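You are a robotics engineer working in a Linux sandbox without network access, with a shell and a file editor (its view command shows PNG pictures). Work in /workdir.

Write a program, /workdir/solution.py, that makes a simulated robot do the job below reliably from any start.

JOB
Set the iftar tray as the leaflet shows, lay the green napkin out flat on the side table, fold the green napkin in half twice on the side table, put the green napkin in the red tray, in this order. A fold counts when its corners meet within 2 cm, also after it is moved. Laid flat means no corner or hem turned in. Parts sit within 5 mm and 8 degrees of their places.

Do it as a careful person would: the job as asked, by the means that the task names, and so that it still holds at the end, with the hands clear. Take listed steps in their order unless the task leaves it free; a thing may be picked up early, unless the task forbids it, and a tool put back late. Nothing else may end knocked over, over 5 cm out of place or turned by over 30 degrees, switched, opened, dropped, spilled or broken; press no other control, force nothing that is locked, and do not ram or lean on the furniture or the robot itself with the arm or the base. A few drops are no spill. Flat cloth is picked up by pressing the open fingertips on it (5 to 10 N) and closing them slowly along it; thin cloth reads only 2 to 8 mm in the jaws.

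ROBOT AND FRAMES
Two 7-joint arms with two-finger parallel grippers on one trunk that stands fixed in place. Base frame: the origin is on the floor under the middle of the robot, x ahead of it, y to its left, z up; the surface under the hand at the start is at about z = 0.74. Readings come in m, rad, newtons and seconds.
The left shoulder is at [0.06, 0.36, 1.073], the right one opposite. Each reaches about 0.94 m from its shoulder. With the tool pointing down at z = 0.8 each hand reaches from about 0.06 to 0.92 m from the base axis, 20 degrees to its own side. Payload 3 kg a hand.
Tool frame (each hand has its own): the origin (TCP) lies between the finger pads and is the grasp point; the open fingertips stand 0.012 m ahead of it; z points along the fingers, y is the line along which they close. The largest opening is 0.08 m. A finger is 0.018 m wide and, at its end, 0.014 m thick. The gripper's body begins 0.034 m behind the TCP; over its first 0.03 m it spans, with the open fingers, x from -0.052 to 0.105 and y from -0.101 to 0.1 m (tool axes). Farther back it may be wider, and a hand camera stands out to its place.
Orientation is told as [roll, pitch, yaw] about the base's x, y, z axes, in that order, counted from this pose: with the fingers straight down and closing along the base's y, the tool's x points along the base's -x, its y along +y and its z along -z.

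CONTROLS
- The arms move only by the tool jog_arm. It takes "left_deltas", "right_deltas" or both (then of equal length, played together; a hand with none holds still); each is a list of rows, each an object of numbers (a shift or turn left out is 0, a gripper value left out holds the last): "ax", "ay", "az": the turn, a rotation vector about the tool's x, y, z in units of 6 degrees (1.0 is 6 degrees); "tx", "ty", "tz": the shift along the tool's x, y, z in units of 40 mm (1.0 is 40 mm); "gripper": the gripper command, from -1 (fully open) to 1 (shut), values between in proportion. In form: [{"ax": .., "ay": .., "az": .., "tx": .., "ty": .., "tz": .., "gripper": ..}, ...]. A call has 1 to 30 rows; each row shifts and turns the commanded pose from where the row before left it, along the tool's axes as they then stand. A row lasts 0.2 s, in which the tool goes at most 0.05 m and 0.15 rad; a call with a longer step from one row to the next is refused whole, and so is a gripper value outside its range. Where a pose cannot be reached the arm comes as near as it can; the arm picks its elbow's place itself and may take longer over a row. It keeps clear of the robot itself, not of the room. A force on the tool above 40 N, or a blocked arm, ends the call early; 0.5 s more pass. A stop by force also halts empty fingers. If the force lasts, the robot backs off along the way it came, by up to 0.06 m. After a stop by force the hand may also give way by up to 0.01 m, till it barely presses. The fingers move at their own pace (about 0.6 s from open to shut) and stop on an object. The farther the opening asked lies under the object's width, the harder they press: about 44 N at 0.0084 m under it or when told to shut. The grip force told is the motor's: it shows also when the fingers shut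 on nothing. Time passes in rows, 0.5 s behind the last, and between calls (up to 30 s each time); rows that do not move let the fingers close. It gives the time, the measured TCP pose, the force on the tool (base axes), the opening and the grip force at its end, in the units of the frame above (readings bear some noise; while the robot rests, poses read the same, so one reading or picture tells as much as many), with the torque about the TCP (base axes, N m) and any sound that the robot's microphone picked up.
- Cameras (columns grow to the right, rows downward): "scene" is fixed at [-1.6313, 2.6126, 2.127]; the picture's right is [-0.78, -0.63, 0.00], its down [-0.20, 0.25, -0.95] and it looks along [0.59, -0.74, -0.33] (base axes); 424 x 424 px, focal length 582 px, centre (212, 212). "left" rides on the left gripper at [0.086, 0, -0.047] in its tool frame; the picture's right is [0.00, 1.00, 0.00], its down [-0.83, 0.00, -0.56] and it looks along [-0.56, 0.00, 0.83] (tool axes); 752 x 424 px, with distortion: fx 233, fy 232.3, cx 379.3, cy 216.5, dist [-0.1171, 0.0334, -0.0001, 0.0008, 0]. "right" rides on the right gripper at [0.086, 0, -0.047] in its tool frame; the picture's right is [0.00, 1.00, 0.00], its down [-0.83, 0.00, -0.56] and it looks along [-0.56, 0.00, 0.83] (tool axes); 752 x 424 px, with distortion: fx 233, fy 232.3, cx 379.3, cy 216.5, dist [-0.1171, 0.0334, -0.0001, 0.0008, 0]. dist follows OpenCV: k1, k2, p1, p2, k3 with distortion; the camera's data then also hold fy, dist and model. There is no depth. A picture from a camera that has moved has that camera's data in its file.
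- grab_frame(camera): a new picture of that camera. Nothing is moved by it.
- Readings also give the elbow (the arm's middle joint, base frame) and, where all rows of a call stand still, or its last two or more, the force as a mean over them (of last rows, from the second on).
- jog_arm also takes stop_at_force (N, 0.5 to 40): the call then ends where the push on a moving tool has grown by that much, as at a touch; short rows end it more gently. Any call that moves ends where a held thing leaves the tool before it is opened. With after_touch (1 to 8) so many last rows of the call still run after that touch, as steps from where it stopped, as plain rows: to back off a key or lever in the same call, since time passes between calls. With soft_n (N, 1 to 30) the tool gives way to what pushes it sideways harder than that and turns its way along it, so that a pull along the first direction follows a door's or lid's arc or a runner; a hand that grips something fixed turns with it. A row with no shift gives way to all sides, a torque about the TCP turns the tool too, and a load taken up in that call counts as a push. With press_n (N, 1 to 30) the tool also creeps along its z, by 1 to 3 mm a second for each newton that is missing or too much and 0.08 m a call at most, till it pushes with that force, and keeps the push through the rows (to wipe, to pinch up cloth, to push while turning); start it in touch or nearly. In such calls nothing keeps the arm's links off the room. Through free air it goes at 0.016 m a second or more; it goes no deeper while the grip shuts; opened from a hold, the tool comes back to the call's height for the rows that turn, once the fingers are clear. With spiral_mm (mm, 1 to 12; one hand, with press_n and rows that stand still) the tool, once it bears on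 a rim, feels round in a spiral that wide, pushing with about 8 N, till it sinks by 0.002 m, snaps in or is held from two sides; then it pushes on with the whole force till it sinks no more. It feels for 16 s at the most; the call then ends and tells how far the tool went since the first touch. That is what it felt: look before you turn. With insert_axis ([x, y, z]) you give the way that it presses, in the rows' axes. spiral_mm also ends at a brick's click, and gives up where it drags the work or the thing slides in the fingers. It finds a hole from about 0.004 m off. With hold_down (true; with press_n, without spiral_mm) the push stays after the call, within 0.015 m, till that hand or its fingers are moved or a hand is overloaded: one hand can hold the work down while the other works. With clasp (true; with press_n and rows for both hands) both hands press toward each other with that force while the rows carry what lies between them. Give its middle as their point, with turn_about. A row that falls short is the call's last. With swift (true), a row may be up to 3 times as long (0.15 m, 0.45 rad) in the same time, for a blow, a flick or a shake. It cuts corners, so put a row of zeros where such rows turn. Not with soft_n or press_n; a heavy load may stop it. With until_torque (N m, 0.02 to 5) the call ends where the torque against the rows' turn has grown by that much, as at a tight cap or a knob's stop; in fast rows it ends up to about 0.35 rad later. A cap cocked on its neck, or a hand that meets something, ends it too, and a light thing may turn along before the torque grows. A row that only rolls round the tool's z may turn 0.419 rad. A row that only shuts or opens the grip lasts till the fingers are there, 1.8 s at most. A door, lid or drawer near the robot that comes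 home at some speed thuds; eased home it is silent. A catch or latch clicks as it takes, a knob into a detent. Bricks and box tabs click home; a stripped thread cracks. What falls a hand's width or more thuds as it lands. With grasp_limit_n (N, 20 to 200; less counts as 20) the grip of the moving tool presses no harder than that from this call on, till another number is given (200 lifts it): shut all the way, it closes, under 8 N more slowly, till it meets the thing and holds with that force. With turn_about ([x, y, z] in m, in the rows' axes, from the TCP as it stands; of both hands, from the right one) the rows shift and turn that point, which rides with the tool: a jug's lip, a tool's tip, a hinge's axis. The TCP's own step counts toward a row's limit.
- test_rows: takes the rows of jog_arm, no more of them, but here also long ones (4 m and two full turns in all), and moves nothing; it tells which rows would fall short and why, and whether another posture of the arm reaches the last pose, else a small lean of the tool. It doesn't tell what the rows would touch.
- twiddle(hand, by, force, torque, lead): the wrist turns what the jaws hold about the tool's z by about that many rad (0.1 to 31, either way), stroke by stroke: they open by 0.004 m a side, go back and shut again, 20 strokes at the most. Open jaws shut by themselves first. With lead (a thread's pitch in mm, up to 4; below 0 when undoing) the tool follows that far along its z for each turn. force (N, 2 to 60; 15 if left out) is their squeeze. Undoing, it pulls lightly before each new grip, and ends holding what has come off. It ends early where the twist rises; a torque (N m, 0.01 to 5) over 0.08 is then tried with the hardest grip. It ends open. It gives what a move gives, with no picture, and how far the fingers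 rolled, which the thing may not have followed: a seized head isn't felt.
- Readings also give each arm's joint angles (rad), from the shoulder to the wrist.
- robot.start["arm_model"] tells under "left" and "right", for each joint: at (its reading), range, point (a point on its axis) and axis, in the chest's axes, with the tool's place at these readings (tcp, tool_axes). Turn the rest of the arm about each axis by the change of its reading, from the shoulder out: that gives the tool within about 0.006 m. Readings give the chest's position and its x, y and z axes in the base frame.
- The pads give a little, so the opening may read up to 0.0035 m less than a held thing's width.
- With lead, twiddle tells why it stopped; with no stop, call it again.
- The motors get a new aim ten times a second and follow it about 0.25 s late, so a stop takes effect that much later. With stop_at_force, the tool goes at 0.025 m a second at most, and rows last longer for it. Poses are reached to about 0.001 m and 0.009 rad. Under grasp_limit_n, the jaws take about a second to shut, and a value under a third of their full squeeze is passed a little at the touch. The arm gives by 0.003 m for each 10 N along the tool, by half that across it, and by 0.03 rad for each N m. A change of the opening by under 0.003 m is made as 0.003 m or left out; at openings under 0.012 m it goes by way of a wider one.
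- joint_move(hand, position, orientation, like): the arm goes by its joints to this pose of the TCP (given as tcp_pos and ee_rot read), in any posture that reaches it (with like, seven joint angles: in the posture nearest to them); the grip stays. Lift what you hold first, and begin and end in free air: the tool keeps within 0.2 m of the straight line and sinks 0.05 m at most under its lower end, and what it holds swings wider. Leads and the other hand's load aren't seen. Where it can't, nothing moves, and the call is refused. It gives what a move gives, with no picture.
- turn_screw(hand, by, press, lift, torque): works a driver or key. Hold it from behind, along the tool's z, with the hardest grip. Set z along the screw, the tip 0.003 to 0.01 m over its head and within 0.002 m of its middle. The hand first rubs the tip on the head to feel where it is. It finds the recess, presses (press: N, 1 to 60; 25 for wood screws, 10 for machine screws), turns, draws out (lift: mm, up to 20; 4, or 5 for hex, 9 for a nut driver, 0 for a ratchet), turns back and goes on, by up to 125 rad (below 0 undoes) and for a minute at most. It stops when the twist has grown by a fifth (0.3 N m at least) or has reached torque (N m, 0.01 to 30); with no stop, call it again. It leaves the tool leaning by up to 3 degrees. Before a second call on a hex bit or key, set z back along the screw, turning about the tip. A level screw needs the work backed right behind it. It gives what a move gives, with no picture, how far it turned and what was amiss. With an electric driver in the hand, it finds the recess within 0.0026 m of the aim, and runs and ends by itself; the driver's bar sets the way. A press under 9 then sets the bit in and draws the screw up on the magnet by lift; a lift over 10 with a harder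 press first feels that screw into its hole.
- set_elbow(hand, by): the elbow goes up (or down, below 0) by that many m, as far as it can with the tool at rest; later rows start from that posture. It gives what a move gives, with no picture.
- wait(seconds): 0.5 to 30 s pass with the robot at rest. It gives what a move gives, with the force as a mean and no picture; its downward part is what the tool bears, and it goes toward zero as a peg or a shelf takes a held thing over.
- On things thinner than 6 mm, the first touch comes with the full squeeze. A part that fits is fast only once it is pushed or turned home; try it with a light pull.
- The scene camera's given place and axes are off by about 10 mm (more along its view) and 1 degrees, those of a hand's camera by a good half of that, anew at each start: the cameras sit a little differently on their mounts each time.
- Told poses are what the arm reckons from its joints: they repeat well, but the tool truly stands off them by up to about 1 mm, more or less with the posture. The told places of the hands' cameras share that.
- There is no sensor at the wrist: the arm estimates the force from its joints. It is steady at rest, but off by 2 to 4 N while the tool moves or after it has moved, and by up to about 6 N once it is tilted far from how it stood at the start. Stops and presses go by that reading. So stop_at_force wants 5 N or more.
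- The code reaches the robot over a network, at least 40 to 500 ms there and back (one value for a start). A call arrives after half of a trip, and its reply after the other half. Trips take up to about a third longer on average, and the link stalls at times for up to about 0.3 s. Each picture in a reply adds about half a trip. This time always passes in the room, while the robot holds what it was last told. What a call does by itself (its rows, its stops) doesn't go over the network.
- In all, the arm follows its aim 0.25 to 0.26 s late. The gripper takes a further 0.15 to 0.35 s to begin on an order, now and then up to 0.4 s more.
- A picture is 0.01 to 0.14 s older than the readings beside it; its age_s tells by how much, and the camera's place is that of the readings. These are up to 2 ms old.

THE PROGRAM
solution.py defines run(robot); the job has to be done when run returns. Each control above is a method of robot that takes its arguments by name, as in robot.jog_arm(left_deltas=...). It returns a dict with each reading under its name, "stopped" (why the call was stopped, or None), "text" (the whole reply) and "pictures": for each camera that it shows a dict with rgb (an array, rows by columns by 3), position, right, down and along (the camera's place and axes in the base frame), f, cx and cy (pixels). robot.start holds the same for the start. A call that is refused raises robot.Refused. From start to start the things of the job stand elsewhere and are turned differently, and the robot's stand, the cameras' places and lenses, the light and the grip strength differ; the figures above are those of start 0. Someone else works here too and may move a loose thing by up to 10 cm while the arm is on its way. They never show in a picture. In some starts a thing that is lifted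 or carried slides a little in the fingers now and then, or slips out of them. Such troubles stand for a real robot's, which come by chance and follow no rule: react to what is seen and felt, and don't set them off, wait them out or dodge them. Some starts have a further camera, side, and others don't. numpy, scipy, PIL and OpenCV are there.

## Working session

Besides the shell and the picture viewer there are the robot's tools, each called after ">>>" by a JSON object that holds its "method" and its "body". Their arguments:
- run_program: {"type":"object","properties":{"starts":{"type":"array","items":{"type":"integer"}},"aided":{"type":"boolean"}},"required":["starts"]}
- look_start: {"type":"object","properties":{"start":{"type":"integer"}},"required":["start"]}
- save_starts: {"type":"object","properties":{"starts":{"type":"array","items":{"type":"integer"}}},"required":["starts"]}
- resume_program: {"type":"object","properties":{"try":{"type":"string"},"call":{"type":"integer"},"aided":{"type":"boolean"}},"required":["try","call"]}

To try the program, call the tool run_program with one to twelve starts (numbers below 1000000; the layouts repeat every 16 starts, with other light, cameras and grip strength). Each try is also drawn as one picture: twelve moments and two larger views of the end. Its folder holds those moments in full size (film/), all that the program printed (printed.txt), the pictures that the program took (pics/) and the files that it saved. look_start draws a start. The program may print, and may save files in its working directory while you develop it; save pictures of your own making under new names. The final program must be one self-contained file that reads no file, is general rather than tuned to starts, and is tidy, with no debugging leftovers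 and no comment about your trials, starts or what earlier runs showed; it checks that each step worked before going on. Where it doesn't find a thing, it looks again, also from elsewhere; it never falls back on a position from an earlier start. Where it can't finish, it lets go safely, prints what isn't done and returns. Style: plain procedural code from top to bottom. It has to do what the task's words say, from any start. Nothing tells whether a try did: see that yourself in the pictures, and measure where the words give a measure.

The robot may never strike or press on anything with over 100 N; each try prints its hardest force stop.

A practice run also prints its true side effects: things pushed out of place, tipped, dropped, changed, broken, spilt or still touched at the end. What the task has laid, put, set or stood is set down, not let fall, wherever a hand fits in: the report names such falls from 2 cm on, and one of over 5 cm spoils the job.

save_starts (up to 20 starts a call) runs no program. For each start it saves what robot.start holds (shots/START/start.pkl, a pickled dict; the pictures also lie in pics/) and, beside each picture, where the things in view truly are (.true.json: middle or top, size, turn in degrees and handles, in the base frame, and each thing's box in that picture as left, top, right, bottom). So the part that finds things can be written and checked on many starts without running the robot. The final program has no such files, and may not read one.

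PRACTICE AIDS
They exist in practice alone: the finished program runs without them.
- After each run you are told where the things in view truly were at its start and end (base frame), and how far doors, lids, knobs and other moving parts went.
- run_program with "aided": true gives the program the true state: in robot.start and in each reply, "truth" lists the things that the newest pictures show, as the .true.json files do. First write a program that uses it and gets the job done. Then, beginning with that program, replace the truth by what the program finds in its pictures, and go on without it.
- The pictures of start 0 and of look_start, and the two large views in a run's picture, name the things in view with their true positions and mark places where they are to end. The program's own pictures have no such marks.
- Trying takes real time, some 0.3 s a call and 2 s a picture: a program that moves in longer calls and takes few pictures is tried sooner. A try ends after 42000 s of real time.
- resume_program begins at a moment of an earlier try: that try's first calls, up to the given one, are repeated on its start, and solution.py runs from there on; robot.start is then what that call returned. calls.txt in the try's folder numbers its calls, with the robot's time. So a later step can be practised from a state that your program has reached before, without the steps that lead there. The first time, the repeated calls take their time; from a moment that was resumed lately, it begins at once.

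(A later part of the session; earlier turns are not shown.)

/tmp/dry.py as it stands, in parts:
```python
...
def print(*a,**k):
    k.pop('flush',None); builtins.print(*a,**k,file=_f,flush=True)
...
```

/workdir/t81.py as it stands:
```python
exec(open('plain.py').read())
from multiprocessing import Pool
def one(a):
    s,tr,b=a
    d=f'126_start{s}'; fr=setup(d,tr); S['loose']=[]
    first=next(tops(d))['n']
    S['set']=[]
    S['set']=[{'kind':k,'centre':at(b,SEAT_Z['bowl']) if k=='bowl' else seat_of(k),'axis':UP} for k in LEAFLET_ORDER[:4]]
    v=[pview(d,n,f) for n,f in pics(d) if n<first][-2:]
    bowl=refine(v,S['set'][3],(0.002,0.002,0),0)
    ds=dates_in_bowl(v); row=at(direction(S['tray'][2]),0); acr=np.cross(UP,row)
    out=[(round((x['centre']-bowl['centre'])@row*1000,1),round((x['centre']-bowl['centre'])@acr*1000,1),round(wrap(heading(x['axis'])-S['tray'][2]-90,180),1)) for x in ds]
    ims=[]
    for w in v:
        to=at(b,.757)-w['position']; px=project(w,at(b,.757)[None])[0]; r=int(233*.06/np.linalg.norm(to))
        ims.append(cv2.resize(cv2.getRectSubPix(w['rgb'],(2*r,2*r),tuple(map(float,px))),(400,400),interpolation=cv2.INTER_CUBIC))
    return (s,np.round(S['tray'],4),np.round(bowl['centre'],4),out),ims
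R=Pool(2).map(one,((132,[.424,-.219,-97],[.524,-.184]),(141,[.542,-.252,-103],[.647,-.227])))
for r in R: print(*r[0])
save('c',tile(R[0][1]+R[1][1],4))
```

>>> {"method": "run_program", "body": {"starts": [135,142,143,144,145,146,147]}}

```text
start 135: the program ran to its end; ended at 852 s after 576 calls; force stops 0; side effects: none; picture: runs/127_start135/film.png
truly, at the start (base frame, m): red tray middle [0.411, -0.118, 0.748], turned 91.0 degrees; steel coaster middle [0.45, -0.431, 0.758], turned -92.0 degrees; tea glass middle [0.535, -0.434, 0.794], turned -92.0 degrees; glass cover middle [0.589, -0.326, 0.763], turned -159.0 degrees; date bowl middle [0.426, -0.34, 0.762], turned 2.0 degrees; date middle [0.342, -0.369, 0.759], turned -143.0 degrees; date middle [0.386, -0.431, 0.759], turned 66.0 degrees; green napkin middle [0.437, 0.111, 0.756], its own corners [[0.398, 0.093, 0.741], [0.369, 0.162, 0.743], [0.489, 0.256, 0.741], [0.49, 0.006, 0.747]], 36% lying open; side table top [0.625, -0.165, 0.74], turned -90.0 degrees; red tray top [0.466, -0.117, 0.744], turned 91.0 degrees; wooden board middle [0.426, -0.388, 0.745], turned -92.0 degrees; iftar tray leaflet middle [0.802, -0.202, 0.873], turned -109.0 degrees
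truly, at the end (base frame, m): red tray middle [0.411, -0.118, 0.748], turned 91.0 degrees; steel coaster middle [0.314, -0.069, 0.752], turned 88.0 degrees; tea glass middle [0.314, -0.069, 0.792], turned -32.0 degrees; glass cover middle [0.314, -0.069, 0.846], turned -71.0 degrees; date bowl middle [0.316, -0.166, 0.756], turned 4.0 degrees; date middle [0.315, -0.148, 0.757], turned -172.0 degrees; date middle [0.315, -0.167, 0.757], turned -179.0 degrees; date middle [0.314, -0.185, 0.757], turned -179.0 degrees; green napkin middle [0.469, -0.113, 0.747], its own corners [[0.537, -0.036, 0.745], [0.541, -0.044, 0.745], [0.537, -0.036, 0.747], [0.538, -0.034, 0.746]], 27% lying open; side table top [0.625, -0.165, 0.74], turned -90.0 degrees; red tray top [0.466, -0.117, 0.744], turned 91.0 degrees; wooden board middle [0.429, -0.388, 0.745], turned -92.0 degrees
set_next_part broke off: a move was stopped (stopped in row 12 (right hand): the force on the tool changed by as much as was asked; the commanded pose now lies on the row's line, as far along as the tool got).
Done: set the tray as the leaflet shows.
Done: lay the napkin out flat.
Done: fold the napkin in half twice.
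Done: put the napkin in the tray.

start 142: the program ran to its end; ended at 1661 s after 1201 calls; force stops 0; side effects: none; picture: runs/127_start142/film.png
truly, at the start (base frame, m): red tray middle [0.447, -0.119, 0.748], turned 80.0 degrees; steel coaster middle [0.418, -0.474, 0.758], turned 15.0 degrees; tea glass middle [0.58, -0.568, 0.767], turned -167.0 degrees; glass cover middle [0.542, -0.32, 0.766], turned -70.0 degrees; date bowl middle [0.443, -0.34, 0.762], turned -87.0 degrees; date middle [0.339, -0.339, 0.759], turned -17.0 degrees; date middle [0.344, -0.387, 0.759], turned 45.0 degrees; date middle [0.283, -0.368, 0.759], turned -149.0 degrees; green napkin middle [0.475, 0.08, 0.754], its own corners [[0.442, 0.048, 0.741], [0.401, 0.113, 0.741], [0.484, 0.233, 0.741], [0.555, -0.013, 0.741]], 37% lying open; side table top [0.625, -0.165, 0.74], turned -90.0 degrees; red tray top [0.501, -0.129, 0.744], turned 80.0 degrees; iftar tray leaflet middle [0.763, -0.214, 0.873], turned -88.0 degrees; wooden board middle [0.429, -0.397, 0.745], turned -93.0 degrees
truly, at the end (base frame, m): red tray middle [0.447, -0.119, 0.748], turned 80.0 degrees; steel coaster middle [0.36, -0.052, 0.752], turned 149.0 degrees; tea glass middle [0.361, -0.053, 0.792], turned 97.0 degrees; glass cover middle [0.361, -0.053, 0.846], turned -25.0 degrees; date bowl middle [0.344, -0.149, 0.756], turned -55.0 degrees; date middle [0.341, -0.168, 0.757], turned -7.0 degrees; date middle [0.344, -0.149, 0.757], turned 173.0 degrees; date middle [0.347, -0.13, 0.757], turned -10.0 degrees; green napkin middle [0.506, -0.131, 0.747], its own corners [[0.59, -0.074, 0.745], [0.585, -0.073, 0.748], [0.585, -0.065, 0.749], [0.586, -0.07,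 0.746]], 27% lying open; side table top [0.625, -0.165, 0.74], turned -90.0 degrees; red tray top [0.501, -0.128, 0.744], turned 80.0 degrees; wooden board middle [0.429, -0.397, 0.745], turned -93.0 degrees
Done: set the tray as the leaflet shows.
Done: lay the napkin out flat.
Done: fold the napkin in half twice.
Done: put the napkin in the tray.

start 143: the program ran to its end; ended at 942 s after 656 calls; force stops 0; side effects: none; picture: runs/127_start143/film.png
truly, at the start (base frame, m): red tray middle [0.434, -0.162, 0.748], turned -91.0 degrees; steel coaster middle [0.456, -0.497, 0.758], turned -114.0 degrees; tea glass middle [0.561, -0.529, 0.784], turned -168.0 degrees; glass cover middle [0.565, -0.384, 0.766], turned 6.0 degrees; date bowl middle [0.405, -0.377, 0.762], turned -92.0 degrees; date middle [0.296, -0.325, 0.759], turned -41.0 degrees; date middle [0.392, -0.511, 0.749], turned 21.0 degrees; date middle [0.482, -0.37, 0.759], turned 81.0 degrees; green napkin middle [0.504, 0.138, 0.754], its own corners [[0.462, 0.109, 0.74], [0.419, 0.164, 0.749], [0.537, 0.28, 0.741], [0.601, 0.047, 0.743]], 39% lying open; side table top [0.625, -0.165, 0.74], turned -90.0 degrees; red tray top [0.379, -0.161, 0.744], turned -91.0 degrees; wooden board middle [0.439, -0.415, 0.745], turned -92.0 degrees; iftar tray leaflet middle [0.732, -0.181, 0.873], turned -87.0 degrees
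truly, at the end (base frame, m): red tray middle [0.434, -0.162, 0.748], turned -91.0 degrees; steel coaster middle [0.531, -0.214, 0.752], turned -99.0 degrees; tea glass middle [0.531, -0.213, 0.792], turned -138.0 degrees; glass cover middle [0.531, -0.212, 0.846], turned 21.0 degrees; date bowl middle [0.531, -0.117, 0.756], turned -35.0 degrees; date middle [0.53, -0.098, 0.757], turned 179.0 degrees; date middle [0.53, -0.136, 0.757], turned 0.0 degrees; date middle [0.531, -0.117, 0.757], turned 177.0 degrees; green napkin middle [0.383, -0.156, 0.747], its own corners [[0.463, -0.093, 0.745], [0.452, -0.083, 0.746], [0.452, -0.077, 0.748], [0.448, -0.079, 0.749]], 27% lying open; side table top [0.625, -0.165, 0.74], turned -90.0 degrees; red tray top [0.379, -0.161, 0.744], turned -91.0 degrees; wooden board middle [0.448, -0.415, 0.745], turned -91.0 degrees
set_next_part broke off: the date is not in the fingers.
Done: set the tray as the leaflet shows.
Done: lay the napkin out flat.
Done: fold the napkin in half twice.
Done: put the napkin in the tray.

start 144: the program ran to its end; ended at 1078 s after 655 calls; force stops 0; side effects: none; picture: runs/127_start144/film.png
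truly, at the start (base frame, m): red tray middle [0.552, -0.247, 0.748], turned -87.0 degrees; steel coaster middle [0.555, -0.552, 0.758], turned -90.0 degrees; tea glass middle [0.762, -0.505, 0.766], turned -89.0 degrees; glass cover middle [0.661, -0.447, 0.766], turned -91.0 degrees; date bowl middle [0.495, -0.474, 0.762], turned -90.0 degrees; date middle [0.35, -0.45, 0.749], turned 60.0 degrees; date middle [0.393, -0.556, 0.759], turned -13.0 degrees; date middle [0.491, -0.623, 0.749], turned 180.0 degrees; green napkin middle [0.619, 0.002, 0.754], its own corners [[0.577, -0.013, 0.741], [0.538, 0.052, 0.742], [0.603, 0.085, 0.746], [0.677, -0.109, 0.741]], 32% lying open; side table top [0.725, -0.265, 0.74], turned -90.0 degrees; red tray top [0.498, -0.249, 0.744], turned -87.0 degrees; wooden board middle [0.53, -0.51, 0.745], turned -90.0 degrees; iftar tray leaflet middle [0.872, -0.259, 0.873], turned -86.0 degrees
truly, at the end (base frame, m): red tray middle [0.552, -0.247, 0.748], turned -87.0 degrees; steel coaster middle [0.652, -0.295, 0.752], turned -44.0 degrees; tea glass middle [0.652, -0.295, 0.792], turned -60.0 degrees; glass cover middle [0.651, -0.295, 0.846], turned -76.0 degrees; date bowl middle [0.647, -0.196, 0.756], turned -23.0 degrees; date middle [0.648, -0.215, 0.757], turned 4.0 degrees; date middle [0.647, -0.196, 0.757], turned -177.0 degrees; green napkin middle [0.501, -0.253, 0.747], its own corners [[0.57, -0.176, 0.745], [0.566, -0.171, 0.746], [0.566, -0.174, 0.747], [0.573, -0.188, 0.745]], 27% lying open; side table top [0.725, -0.265, 0.74], turned -90.0 degrees; red tray top [0.498, -0.249, 0.744], turned -87.0 degrees; wooden board middle [0.53, -0.51, 0.745], turned -90.0 degrees
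set_next_part broke off: the coaster is no longer where it was seen.
set_next_part broke off: the date is not in the fingers.
Done: set the tray as the leaflet shows.
Done: lay the napkin out flat.
Done: fold the napkin in half twice.
Done: put the napkin in the tray.

start 145: the program ran to its end; ended at 582 s after 457 calls; force stops 0; side effects: none; picture: runs/127_start145/film.png
truly, at the start (base frame, m): red tray middle [0.529, -0.245, 0.748], turned -99.0 degrees; steel coaster middle [0.523, -0.606, 0.755], turned 19.0 degrees; tea glass middle [0.67, -0.584, 0.794], turned -171.0 degrees; glass cover middle [0.64, -0.466, 0.766], turned -90.0 degrees; date bowl middle [0.539, -0.449, 0.762], turned 81.0 degrees; date middle [0.387, -0.608, 0.753], turned 82.0 degrees; date middle [0.45, -0.442, 0.759], turned 133.0 degrees; date middle [0.412, -0.56, 0.759], turned 8.0 degrees; green napkin middle [0.53, -0.015, 0.754], its own corners [[0.491, -0.026, 0.741], [0.456, 0.033, 0.757], [0.534, 0.103, 0.77], [0.599, -0.123, 0.741]], 36% lying open; side table top [0.725, -0.265, 0.74], turned -90.0 degrees; red tray top [0.475, -0.237, 0.744], turned -99.0 degrees; wooden board middle [0.53, -0.51, 0.745], turned -90.0 degrees; iftar tray leaflet middle [0.834, -0.257, 0.873], turned -86.0 degrees
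truly, at the end (base frame, m): red tray middle [0.529, -0.245, 0.748], turned -99.0 degrees; steel coaster middle [0.616, -0.313, 0.752], turned -10.0 degrees; tea glass middle [0.616, -0.312, 0.792], turned -156.0 degrees; glass cover middle [0.617, -0.312, 0.846], turned -75.0 degrees; date bowl middle [0.633, -0.214, 0.756], turned 111.0 degrees; date middle [0.636, -0.197, 0.757], turned -5.0 degrees; date middle [0.632, -0.215, 0.757], turned -11.0 degrees; green napkin middle [0.477, -0.24, 0.747], its own corners [[0.557, -0.178, 0.745], [0.557, -0.184, 0.745], [0.56, -0.179, 0.747], [0.561, -0.175, 0.746]], 27% lying open; side table top [0.725, -0.265, 0.74], turned -90.0 degrees; red tray top [0.475, -0.237, 0.744], turned -99.0 degrees; wooden board middle [0.528, -0.507, 0.745], turned -90.0 degrees
Done: set the tray as the leaflet shows.
Done: lay the napkin out flat.
Done: fold the napkin in half twice.
Done: put the napkin in the tray.

start 146: the program ran to its end; ended at 1973 s after 1475 calls; force stops 0; side effects: none; picture: runs/127_start146/film.png
truly, at the start (base frame, m): red tray middle [0.49, -0.283, 0.748], turned 102.0 degrees; steel coaster middle [0.521, -0.588, 0.758], turned -90.0 degrees; tea glass middle [0.642, -0.66, 0.784], turned -54.0 degrees; glass cover middle [0.606, -0.503, 0.766], turned -90.0 degrees; date bowl middle [0.461, -0.51, 0.762], turned -90.0 degrees; date middle [0.36, -0.479, 0.759], turned -97.0 degrees; date middle [0.315, -0.603, 0.749], turned 70.0 degrees; date middle [0.44, -0.611, 0.759], turned -28.0 degrees; green napkin middle [0.574, -0.049, 0.755], its own corners [[0.54, -0.073, 0.741], [0.521, -0.008, 0.787], [0.532, 0.018, 0.747], [0.651, -0.142, 0.741]], 30% lying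 open; side table top [0.675, -0.315, 0.74], turned -90.0 degrees; red tray top [0.544, -0.272, 0.744], turned 102.0 degrees; wooden board middle [0.496, -0.546, 0.745], turned -90.0 degrees; iftar tray leaflet middle [0.812, -0.317, 0.873], turned -97.0 degrees
truly, at the end (base frame, m): red tray middle [0.49, -0.283, 0.748], turned 102.0 degrees; steel coaster middle [0.385, -0.253, 0.752], turned -31.0 degrees; tea glass middle [0.384, -0.252, 0.792], turned -9.0 degrees; glass cover middle [0.383, -0.252, 0.846], turned -61.0 degrees; date bowl middle [0.406, -0.348, 0.756], turned -29.0 degrees; date middle [0.402, -0.33, 0.757], turned -169.0 degrees; date middle [0.41, -0.368, 0.757], turned -169.0 degrees; date middle [0.407, -0.348, 0.757], turned 18.0 degrees; green napkin middle [0.548, 0.134, 0.744], its own corners [[0.391, 0.263, 0.752], [0.586, 0.169, 0.741], [0.72, 0.004, 0.745], [0.418, -0.006, 0.741]], 80% lying open; side table top [0.675, -0.315, 0.74], turned -90.0 degrees; red tray top [0.544, -0.272, 0.744], turned 102.0 degrees; wooden board middle [0.496, -0.546, 0.745], turned -90.0 degrees
set_next_part broke off: a move was stopped (stopped in row 8 (right hand): the held thing left the tool; the commanded pose is now the measured one).
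A step with the napkin broke off: the right hand missed the side corner.
Done: set the tray as the leaflet shows.
NOT done: lay the napkin out flat.
NOT done: fold the napkin in half twice.
NOT done: put the napkin in the tray.

start 147: the program ran to its end; ended at 1911 s after 1337 calls; force stops 0; side effects: none; picture: runs/127_start147/film.png
truly, at the start (base frame, m): red tray middle [0.422, -0.032, 0.748], turned 81.0 degrees; steel coaster middle [0.473, -0.321, 0.758], turned -86.0 degrees; tea glass middle [0.585, -0.429, 0.784], turned 171.0 degrees; glass cover middle [0.567, -0.225, 0.766], turned -114.0 degrees; date bowl middle [0.366, -0.252, 0.762], turned -86.0 degrees; date middle [0.265, -0.238, 0.749], turned -84.0 degrees; date middle [0.482, -0.234, 0.759], turned -19.0 degrees; date middle [0.272, -0.334, 0.749], turned -85.0 degrees; green napkin middle [0.476, 0.158, 0.759], its own corners [[0.447, 0.129, 0.741], [0.393, 0.172, 0.756], [0.443, 0.205, 0.754], [0.563, 0.099, 0.743]], 27% lying open; side table top [0.625, -0.065, 0.74], turned -90.0 degrees; red tray top [0.476, -0.041, 0.744], turned 81.0 degrees; iftar tray leaflet middle [0.801, -0.1, 0.873], turned -79.0 degrees; wooden board middle [0.446, -0.281, 0.745], turned -86.0 degrees
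truly, at the end (base frame, m): red tray middle [0.422, -0.032, 0.748], turned 81.0 degrees; steel coaster middle [0.335, 0.034, 0.752], turned -11.0 degrees; tea glass middle [0.335, 0.033, 0.792], turned -129.0 degrees; glass cover middle [0.336, 0.033, 0.846], turned -69.0 degrees; date bowl middle [0.319, -0.063, 0.756], turned -55.0 degrees; date middle [0.316, -0.084, 0.757], turned -9.0 degrees; date middle [0.319, -0.065, 0.757], turned -9.0 degrees; date middle [0.322, -0.046, 0.757], turned -9.0 degrees; green napkin middle [0.483, -0.047, 0.746], its own corners [[0.561, 0.013, 0.749], [0.56, 0.019, 0.749], [0.564, 0.02, 0.746], [0.564, 0.013, 0.745]], 27% lying open; side table top [0.625, -0.065, 0.74], turned -90.0 degrees; red tray top [0.476, -0.041, 0.744], turned 81.0 degrees; wooden board middle [0.446, -0.281, 0.745], turned -86.0 degrees
A step with the napkin broke off: the right hand missed the side corner.
Done: set the tray as the leaflet shows.
Done: lay the napkin out flat.
Done: fold the napkin in half twice.
NOT done: put the napkin in the tray.
```

```bash
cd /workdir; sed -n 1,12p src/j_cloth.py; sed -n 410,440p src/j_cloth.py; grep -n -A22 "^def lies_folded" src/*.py
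python - <<'E'
import numpy as np, itertools
C={135:[[0.537,-0.036,0.745],[0.541,-0.044,0.745],[0.537,-0.036,0.747],[0.538,-0.034,0.746]],
142:[[0.59,-0.074,0.745],[0.585,-0.073,0.748],[0.585,-0.065,0.749],[0.586,-0.07,0.746]],
143:[[0.463,-0.093,0.745],[0.452,-0.083,0.746],[0.452,-0.077,0.748],[0.448,-0.079,0.749]],
144:[[0.57,-0.176,0.745],[0.566,-0.171,0.746],[0.566,-0.174,0.747],[0.573,-0.188,0.745]],
145:[[0.557,-0.178,0.745],[0.557,-0.184,0.745],[0.56,-0.179,0.747],[0.561,-0.175,0.746]],
147:[[0.561,0.013,0.749],[0.56,0.019,0.749],[0.564,0.02,0.746],[0.564,0.013,0.745]]}
for s,c in C.items():
    c=np.array(c); print(s,{(i,j):round(1000*float(np.linalg.norm(c[i]-c[j])),1) for i,j in itertools.combinations(range(4),2)})
E
sed -e "s/126_start/127_start/" -e "s/((132,.*/((144,[.552,-.247,-87],[.647,-.196]),(145,[.529,-.245,-99],[.633,-.214])))/" t81.py > t84.py; python t84.py
```

```text
# ---------------------------------------------------------------- handling cloth

NAPKIN_TURNS = 48     # how often the napkin is looked at and worked on, at most
TIME_ALLOWED = 1900   # seconds after which no further work on it is begun
PINCH_GAP = 0.04
PINCH_Z = TABLE_Z + TIP + 0.005
# Stances of a pair of hands: the yaw against their way and the pitch, of the left and of the right one.
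FACING = ((90, -25), (-90, -12))
FACING_FLIPPED = ((-90, 25), (-90, -12))
ALIKE = ((-90, 0), (-90, 0))


def see_to_napkin(done):
    """Look at the napkin and do what comes next with it, till it lies folded in the tray. Keeps account in done."""
    mishaps, middle = 0, flat_end() + [0.13, -0.05]
    for turns in itertools.takewhile(lambda _: S["reading"]["time"] < TIME_ALLOWED, range(NAPKIN_TURNS)):
        try:
            napkin = see_napkin(middle)
            middle = flat_end() + [0.13, 0]
            in_tray = (np.abs(within(S["tray"], napkin["outline"])) < TRAY_HALF).all()
            on_table = (np.abs(within(S["tray"], napkin["middle"])) > TRAY_HALF + 0.05).any()
            done -= {FOLD}
            if LAY in done and (in_tray and lies_folded(napkin, 0.0) or on_table and lies_folded(napkin, 0.006) and mishaps < 3):
                done.add(FOLD)
                if in_tray:
                    done.add(PUT)
                    return
                put_in_tray(napkin)
                middle = placed(S["tray"], FREE_END)
            elif lies_flat(napkin, np.clip(0.002 * (turns - 2), 0, 0.012)) and mishaps < 3:
                done.add(LAY)
                fold_once(napkin)
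                fold_again(shear_of(napkin))
            else:
                mishaps = 0
                spread(napkin)
        except (RuntimeError, S["robot"].Refused) as trouble:
            print(f"A step with the napkin broke off: {trouble}.")
            mishaps += 1
            free_the_hands()
src/h_napkin.py:145:def lies_folded(napkin, leeway):
src/h_napkin.py-146-    """Whether the napkin fills a square of half its side: layers that do not meet would make it larger or cut its corners."""
src/h_napkin.py-147-    _, sides, missing = rectangle_of(napkin)
src/h_napkin.py-148-    return np.abs(sides - NAPKIN / 2).max() < 0.009 + leeway and missing.max() < 0.0125 + leeway / 2
src/h_napkin.py-149-
src/h_napkin.py-150-
src/h_napkin.py-151-def see_napkin(middle):
src/h_napkin.py-152-    """Look down on the napkin, from new places until it is wholly in the picture."""
src/h_napkin.py-153-    napkin = None
src/h_napkin.py-154-    for aside in ([0, 0], [0, 0.15], [0.15, 0], [-0.15, 0], [0, -0.15], [0, -0.3]):
src/h_napkin.py-155-        spot = napkin["middle"] if napkin else middle + aside
src/h_napkin.py-156-        hand, axes = ("left", attitude(-90, 18)) if spot[1] > -0.12 else ("right", attitude(90, 18))
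src/h_napkin.py-157-        camera = at(np.clip(spot, [0.36, S["wall"] + 0.3], [0.62, 0.7]) + 0.04 * axes[:2, 0], 1.1)
src/h_napkin.py-158-        park(other(hand))
src/h_napkin.py-159-        travel(hand, in_reach(hand, camera - axes @ CAMERA_PLACE, axes), 0.9)
src/h_napkin.py-160-        napkin = napkin_in(look(hand), spot, surface_z(spot) + 0.002)
src/h_napkin.py-161-        if napkin and napkin["whole"]:
src/h_napkin.py-162-            break
src/h_napkin.py-163-    require(napkin, "the napkin is not to be seen")
src/h_napkin.py-164-    return napkin
135 {(0, 1): 8.9, (0, 2): 2.0, (0, 3): 2.4, (1, 2): 9.2, (1, 3): 10.5, (2, 3): 2.4}
142 {(0, 1): 5.9, (0, 2): 11.0, (0, 3): 5.7, (1, 2): 8.1, (1, 3): 3.7, (2, 3): 5.9}
143 {(0, 1): 14.9, (0, 2): 19.6, (0, 3): 20.9, (1, 2): 6.3, (1, 3): 6.4, (2, 3): 4.6}
144 {(0, 1): 6.5, (0, 2): 4.9, (0, 3): 12.4, (1, 2): 3.2, (1, 3): 18.4, (2, 3): 15.8}
145 {(0, 1): 6.0, (0, 2): 3.7, (0, 3): 5.1, (1, 2): 6.2, (1, 3): 9.9, (2, 3): 4.2}
147 {(0, 1): 6.1, (0, 2): 8.2, (0, 3): 5.0, (1, 2): 5.1, (1, 3): 8.2, (2, 3): 7.1}
144 [  0.551   -0.2452 -88.0274] [ 0.6451 -0.1956  0.769 ] [(np.float64(0.3), np.float64(-0.4), np.float64(3.5)), (np.float64(-18.4), np.float64(-0.7), np.float64(-0.5)), (np.float64(19.4), np.float64(-0.0), np.float64(2.1))]
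145 [  0.5288  -0.2474 -98.484 ] [ 0.6328 -0.215   0.769 ] [(np.float64(19.5), np.float64(-0.1), np.float64(-1.6)), (np.float64(0.8), np.float64(-1.1), np.float64(-4.1)), (np.float64(-17.3), np.float64(0.3), np.float64(3.9))]
```

View /workdir/runs/127_start146/film.png

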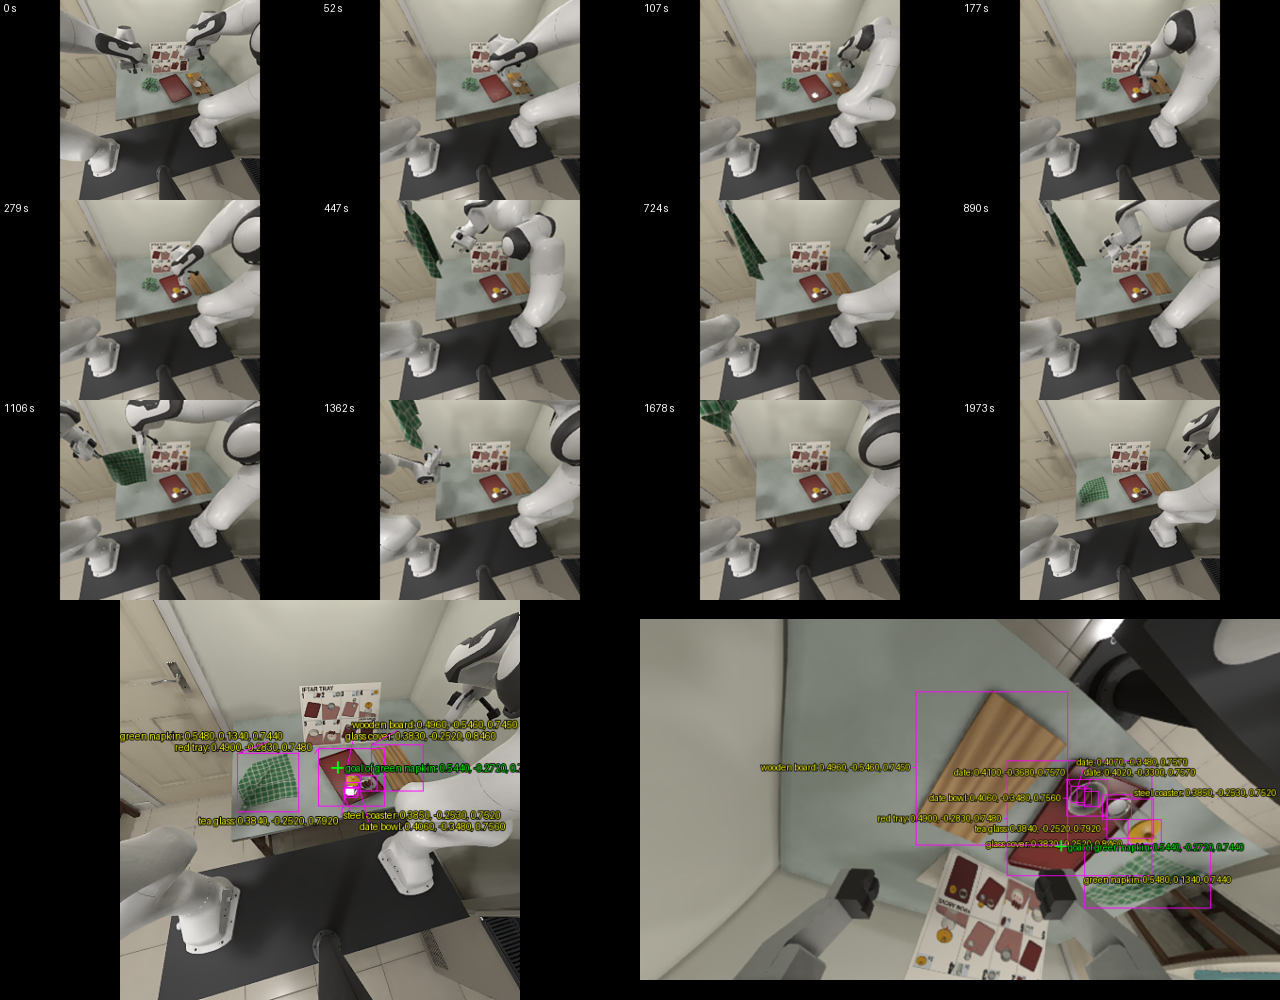

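View /workdir/runs/127_start147/film.png

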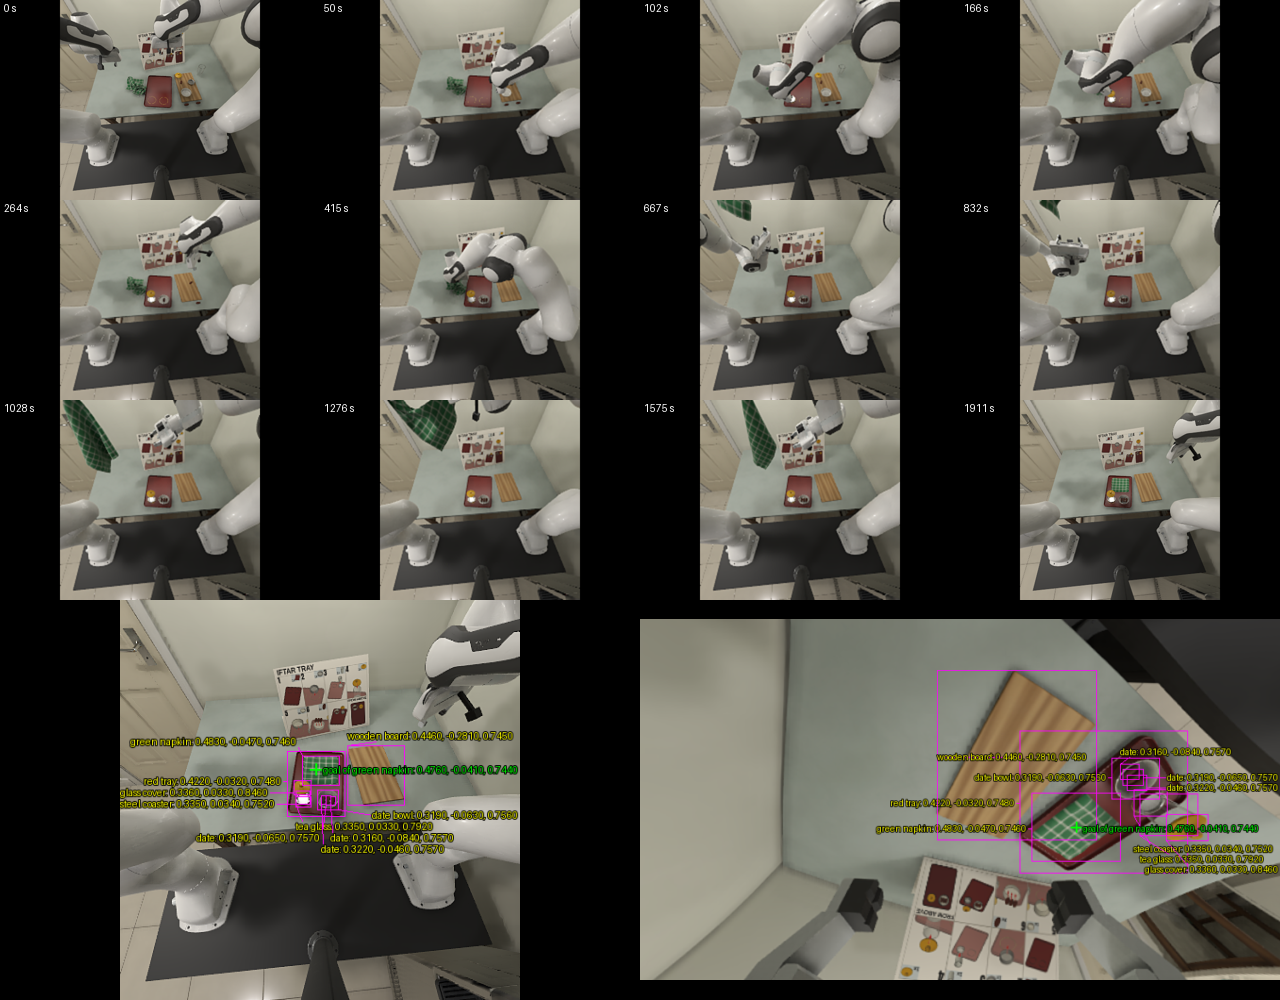

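```bash
cd /workdir; sed -i 's/^TIME_ALLOWED = 1900 /TIME_ALLOWED = 7200 /' src/j_cloth.py; cat src/*.py > solution.py; python -c "import solution; print(solution.run, solution.TIME_ALLOWED)"; diff final_v5.py solution.py; grep -n -i "truth\|open(\|imread\|imwrite\|pickle\|debug" solution.py
```

```text
<function run at 0x7f09817e7060> 7200
1826c1826
< TIME_ALLOWED = 1900   # seconds after which no further work on it is begun
---
> TIME_ALLOWED = 7200   # seconds after which no further work on it is begun
```

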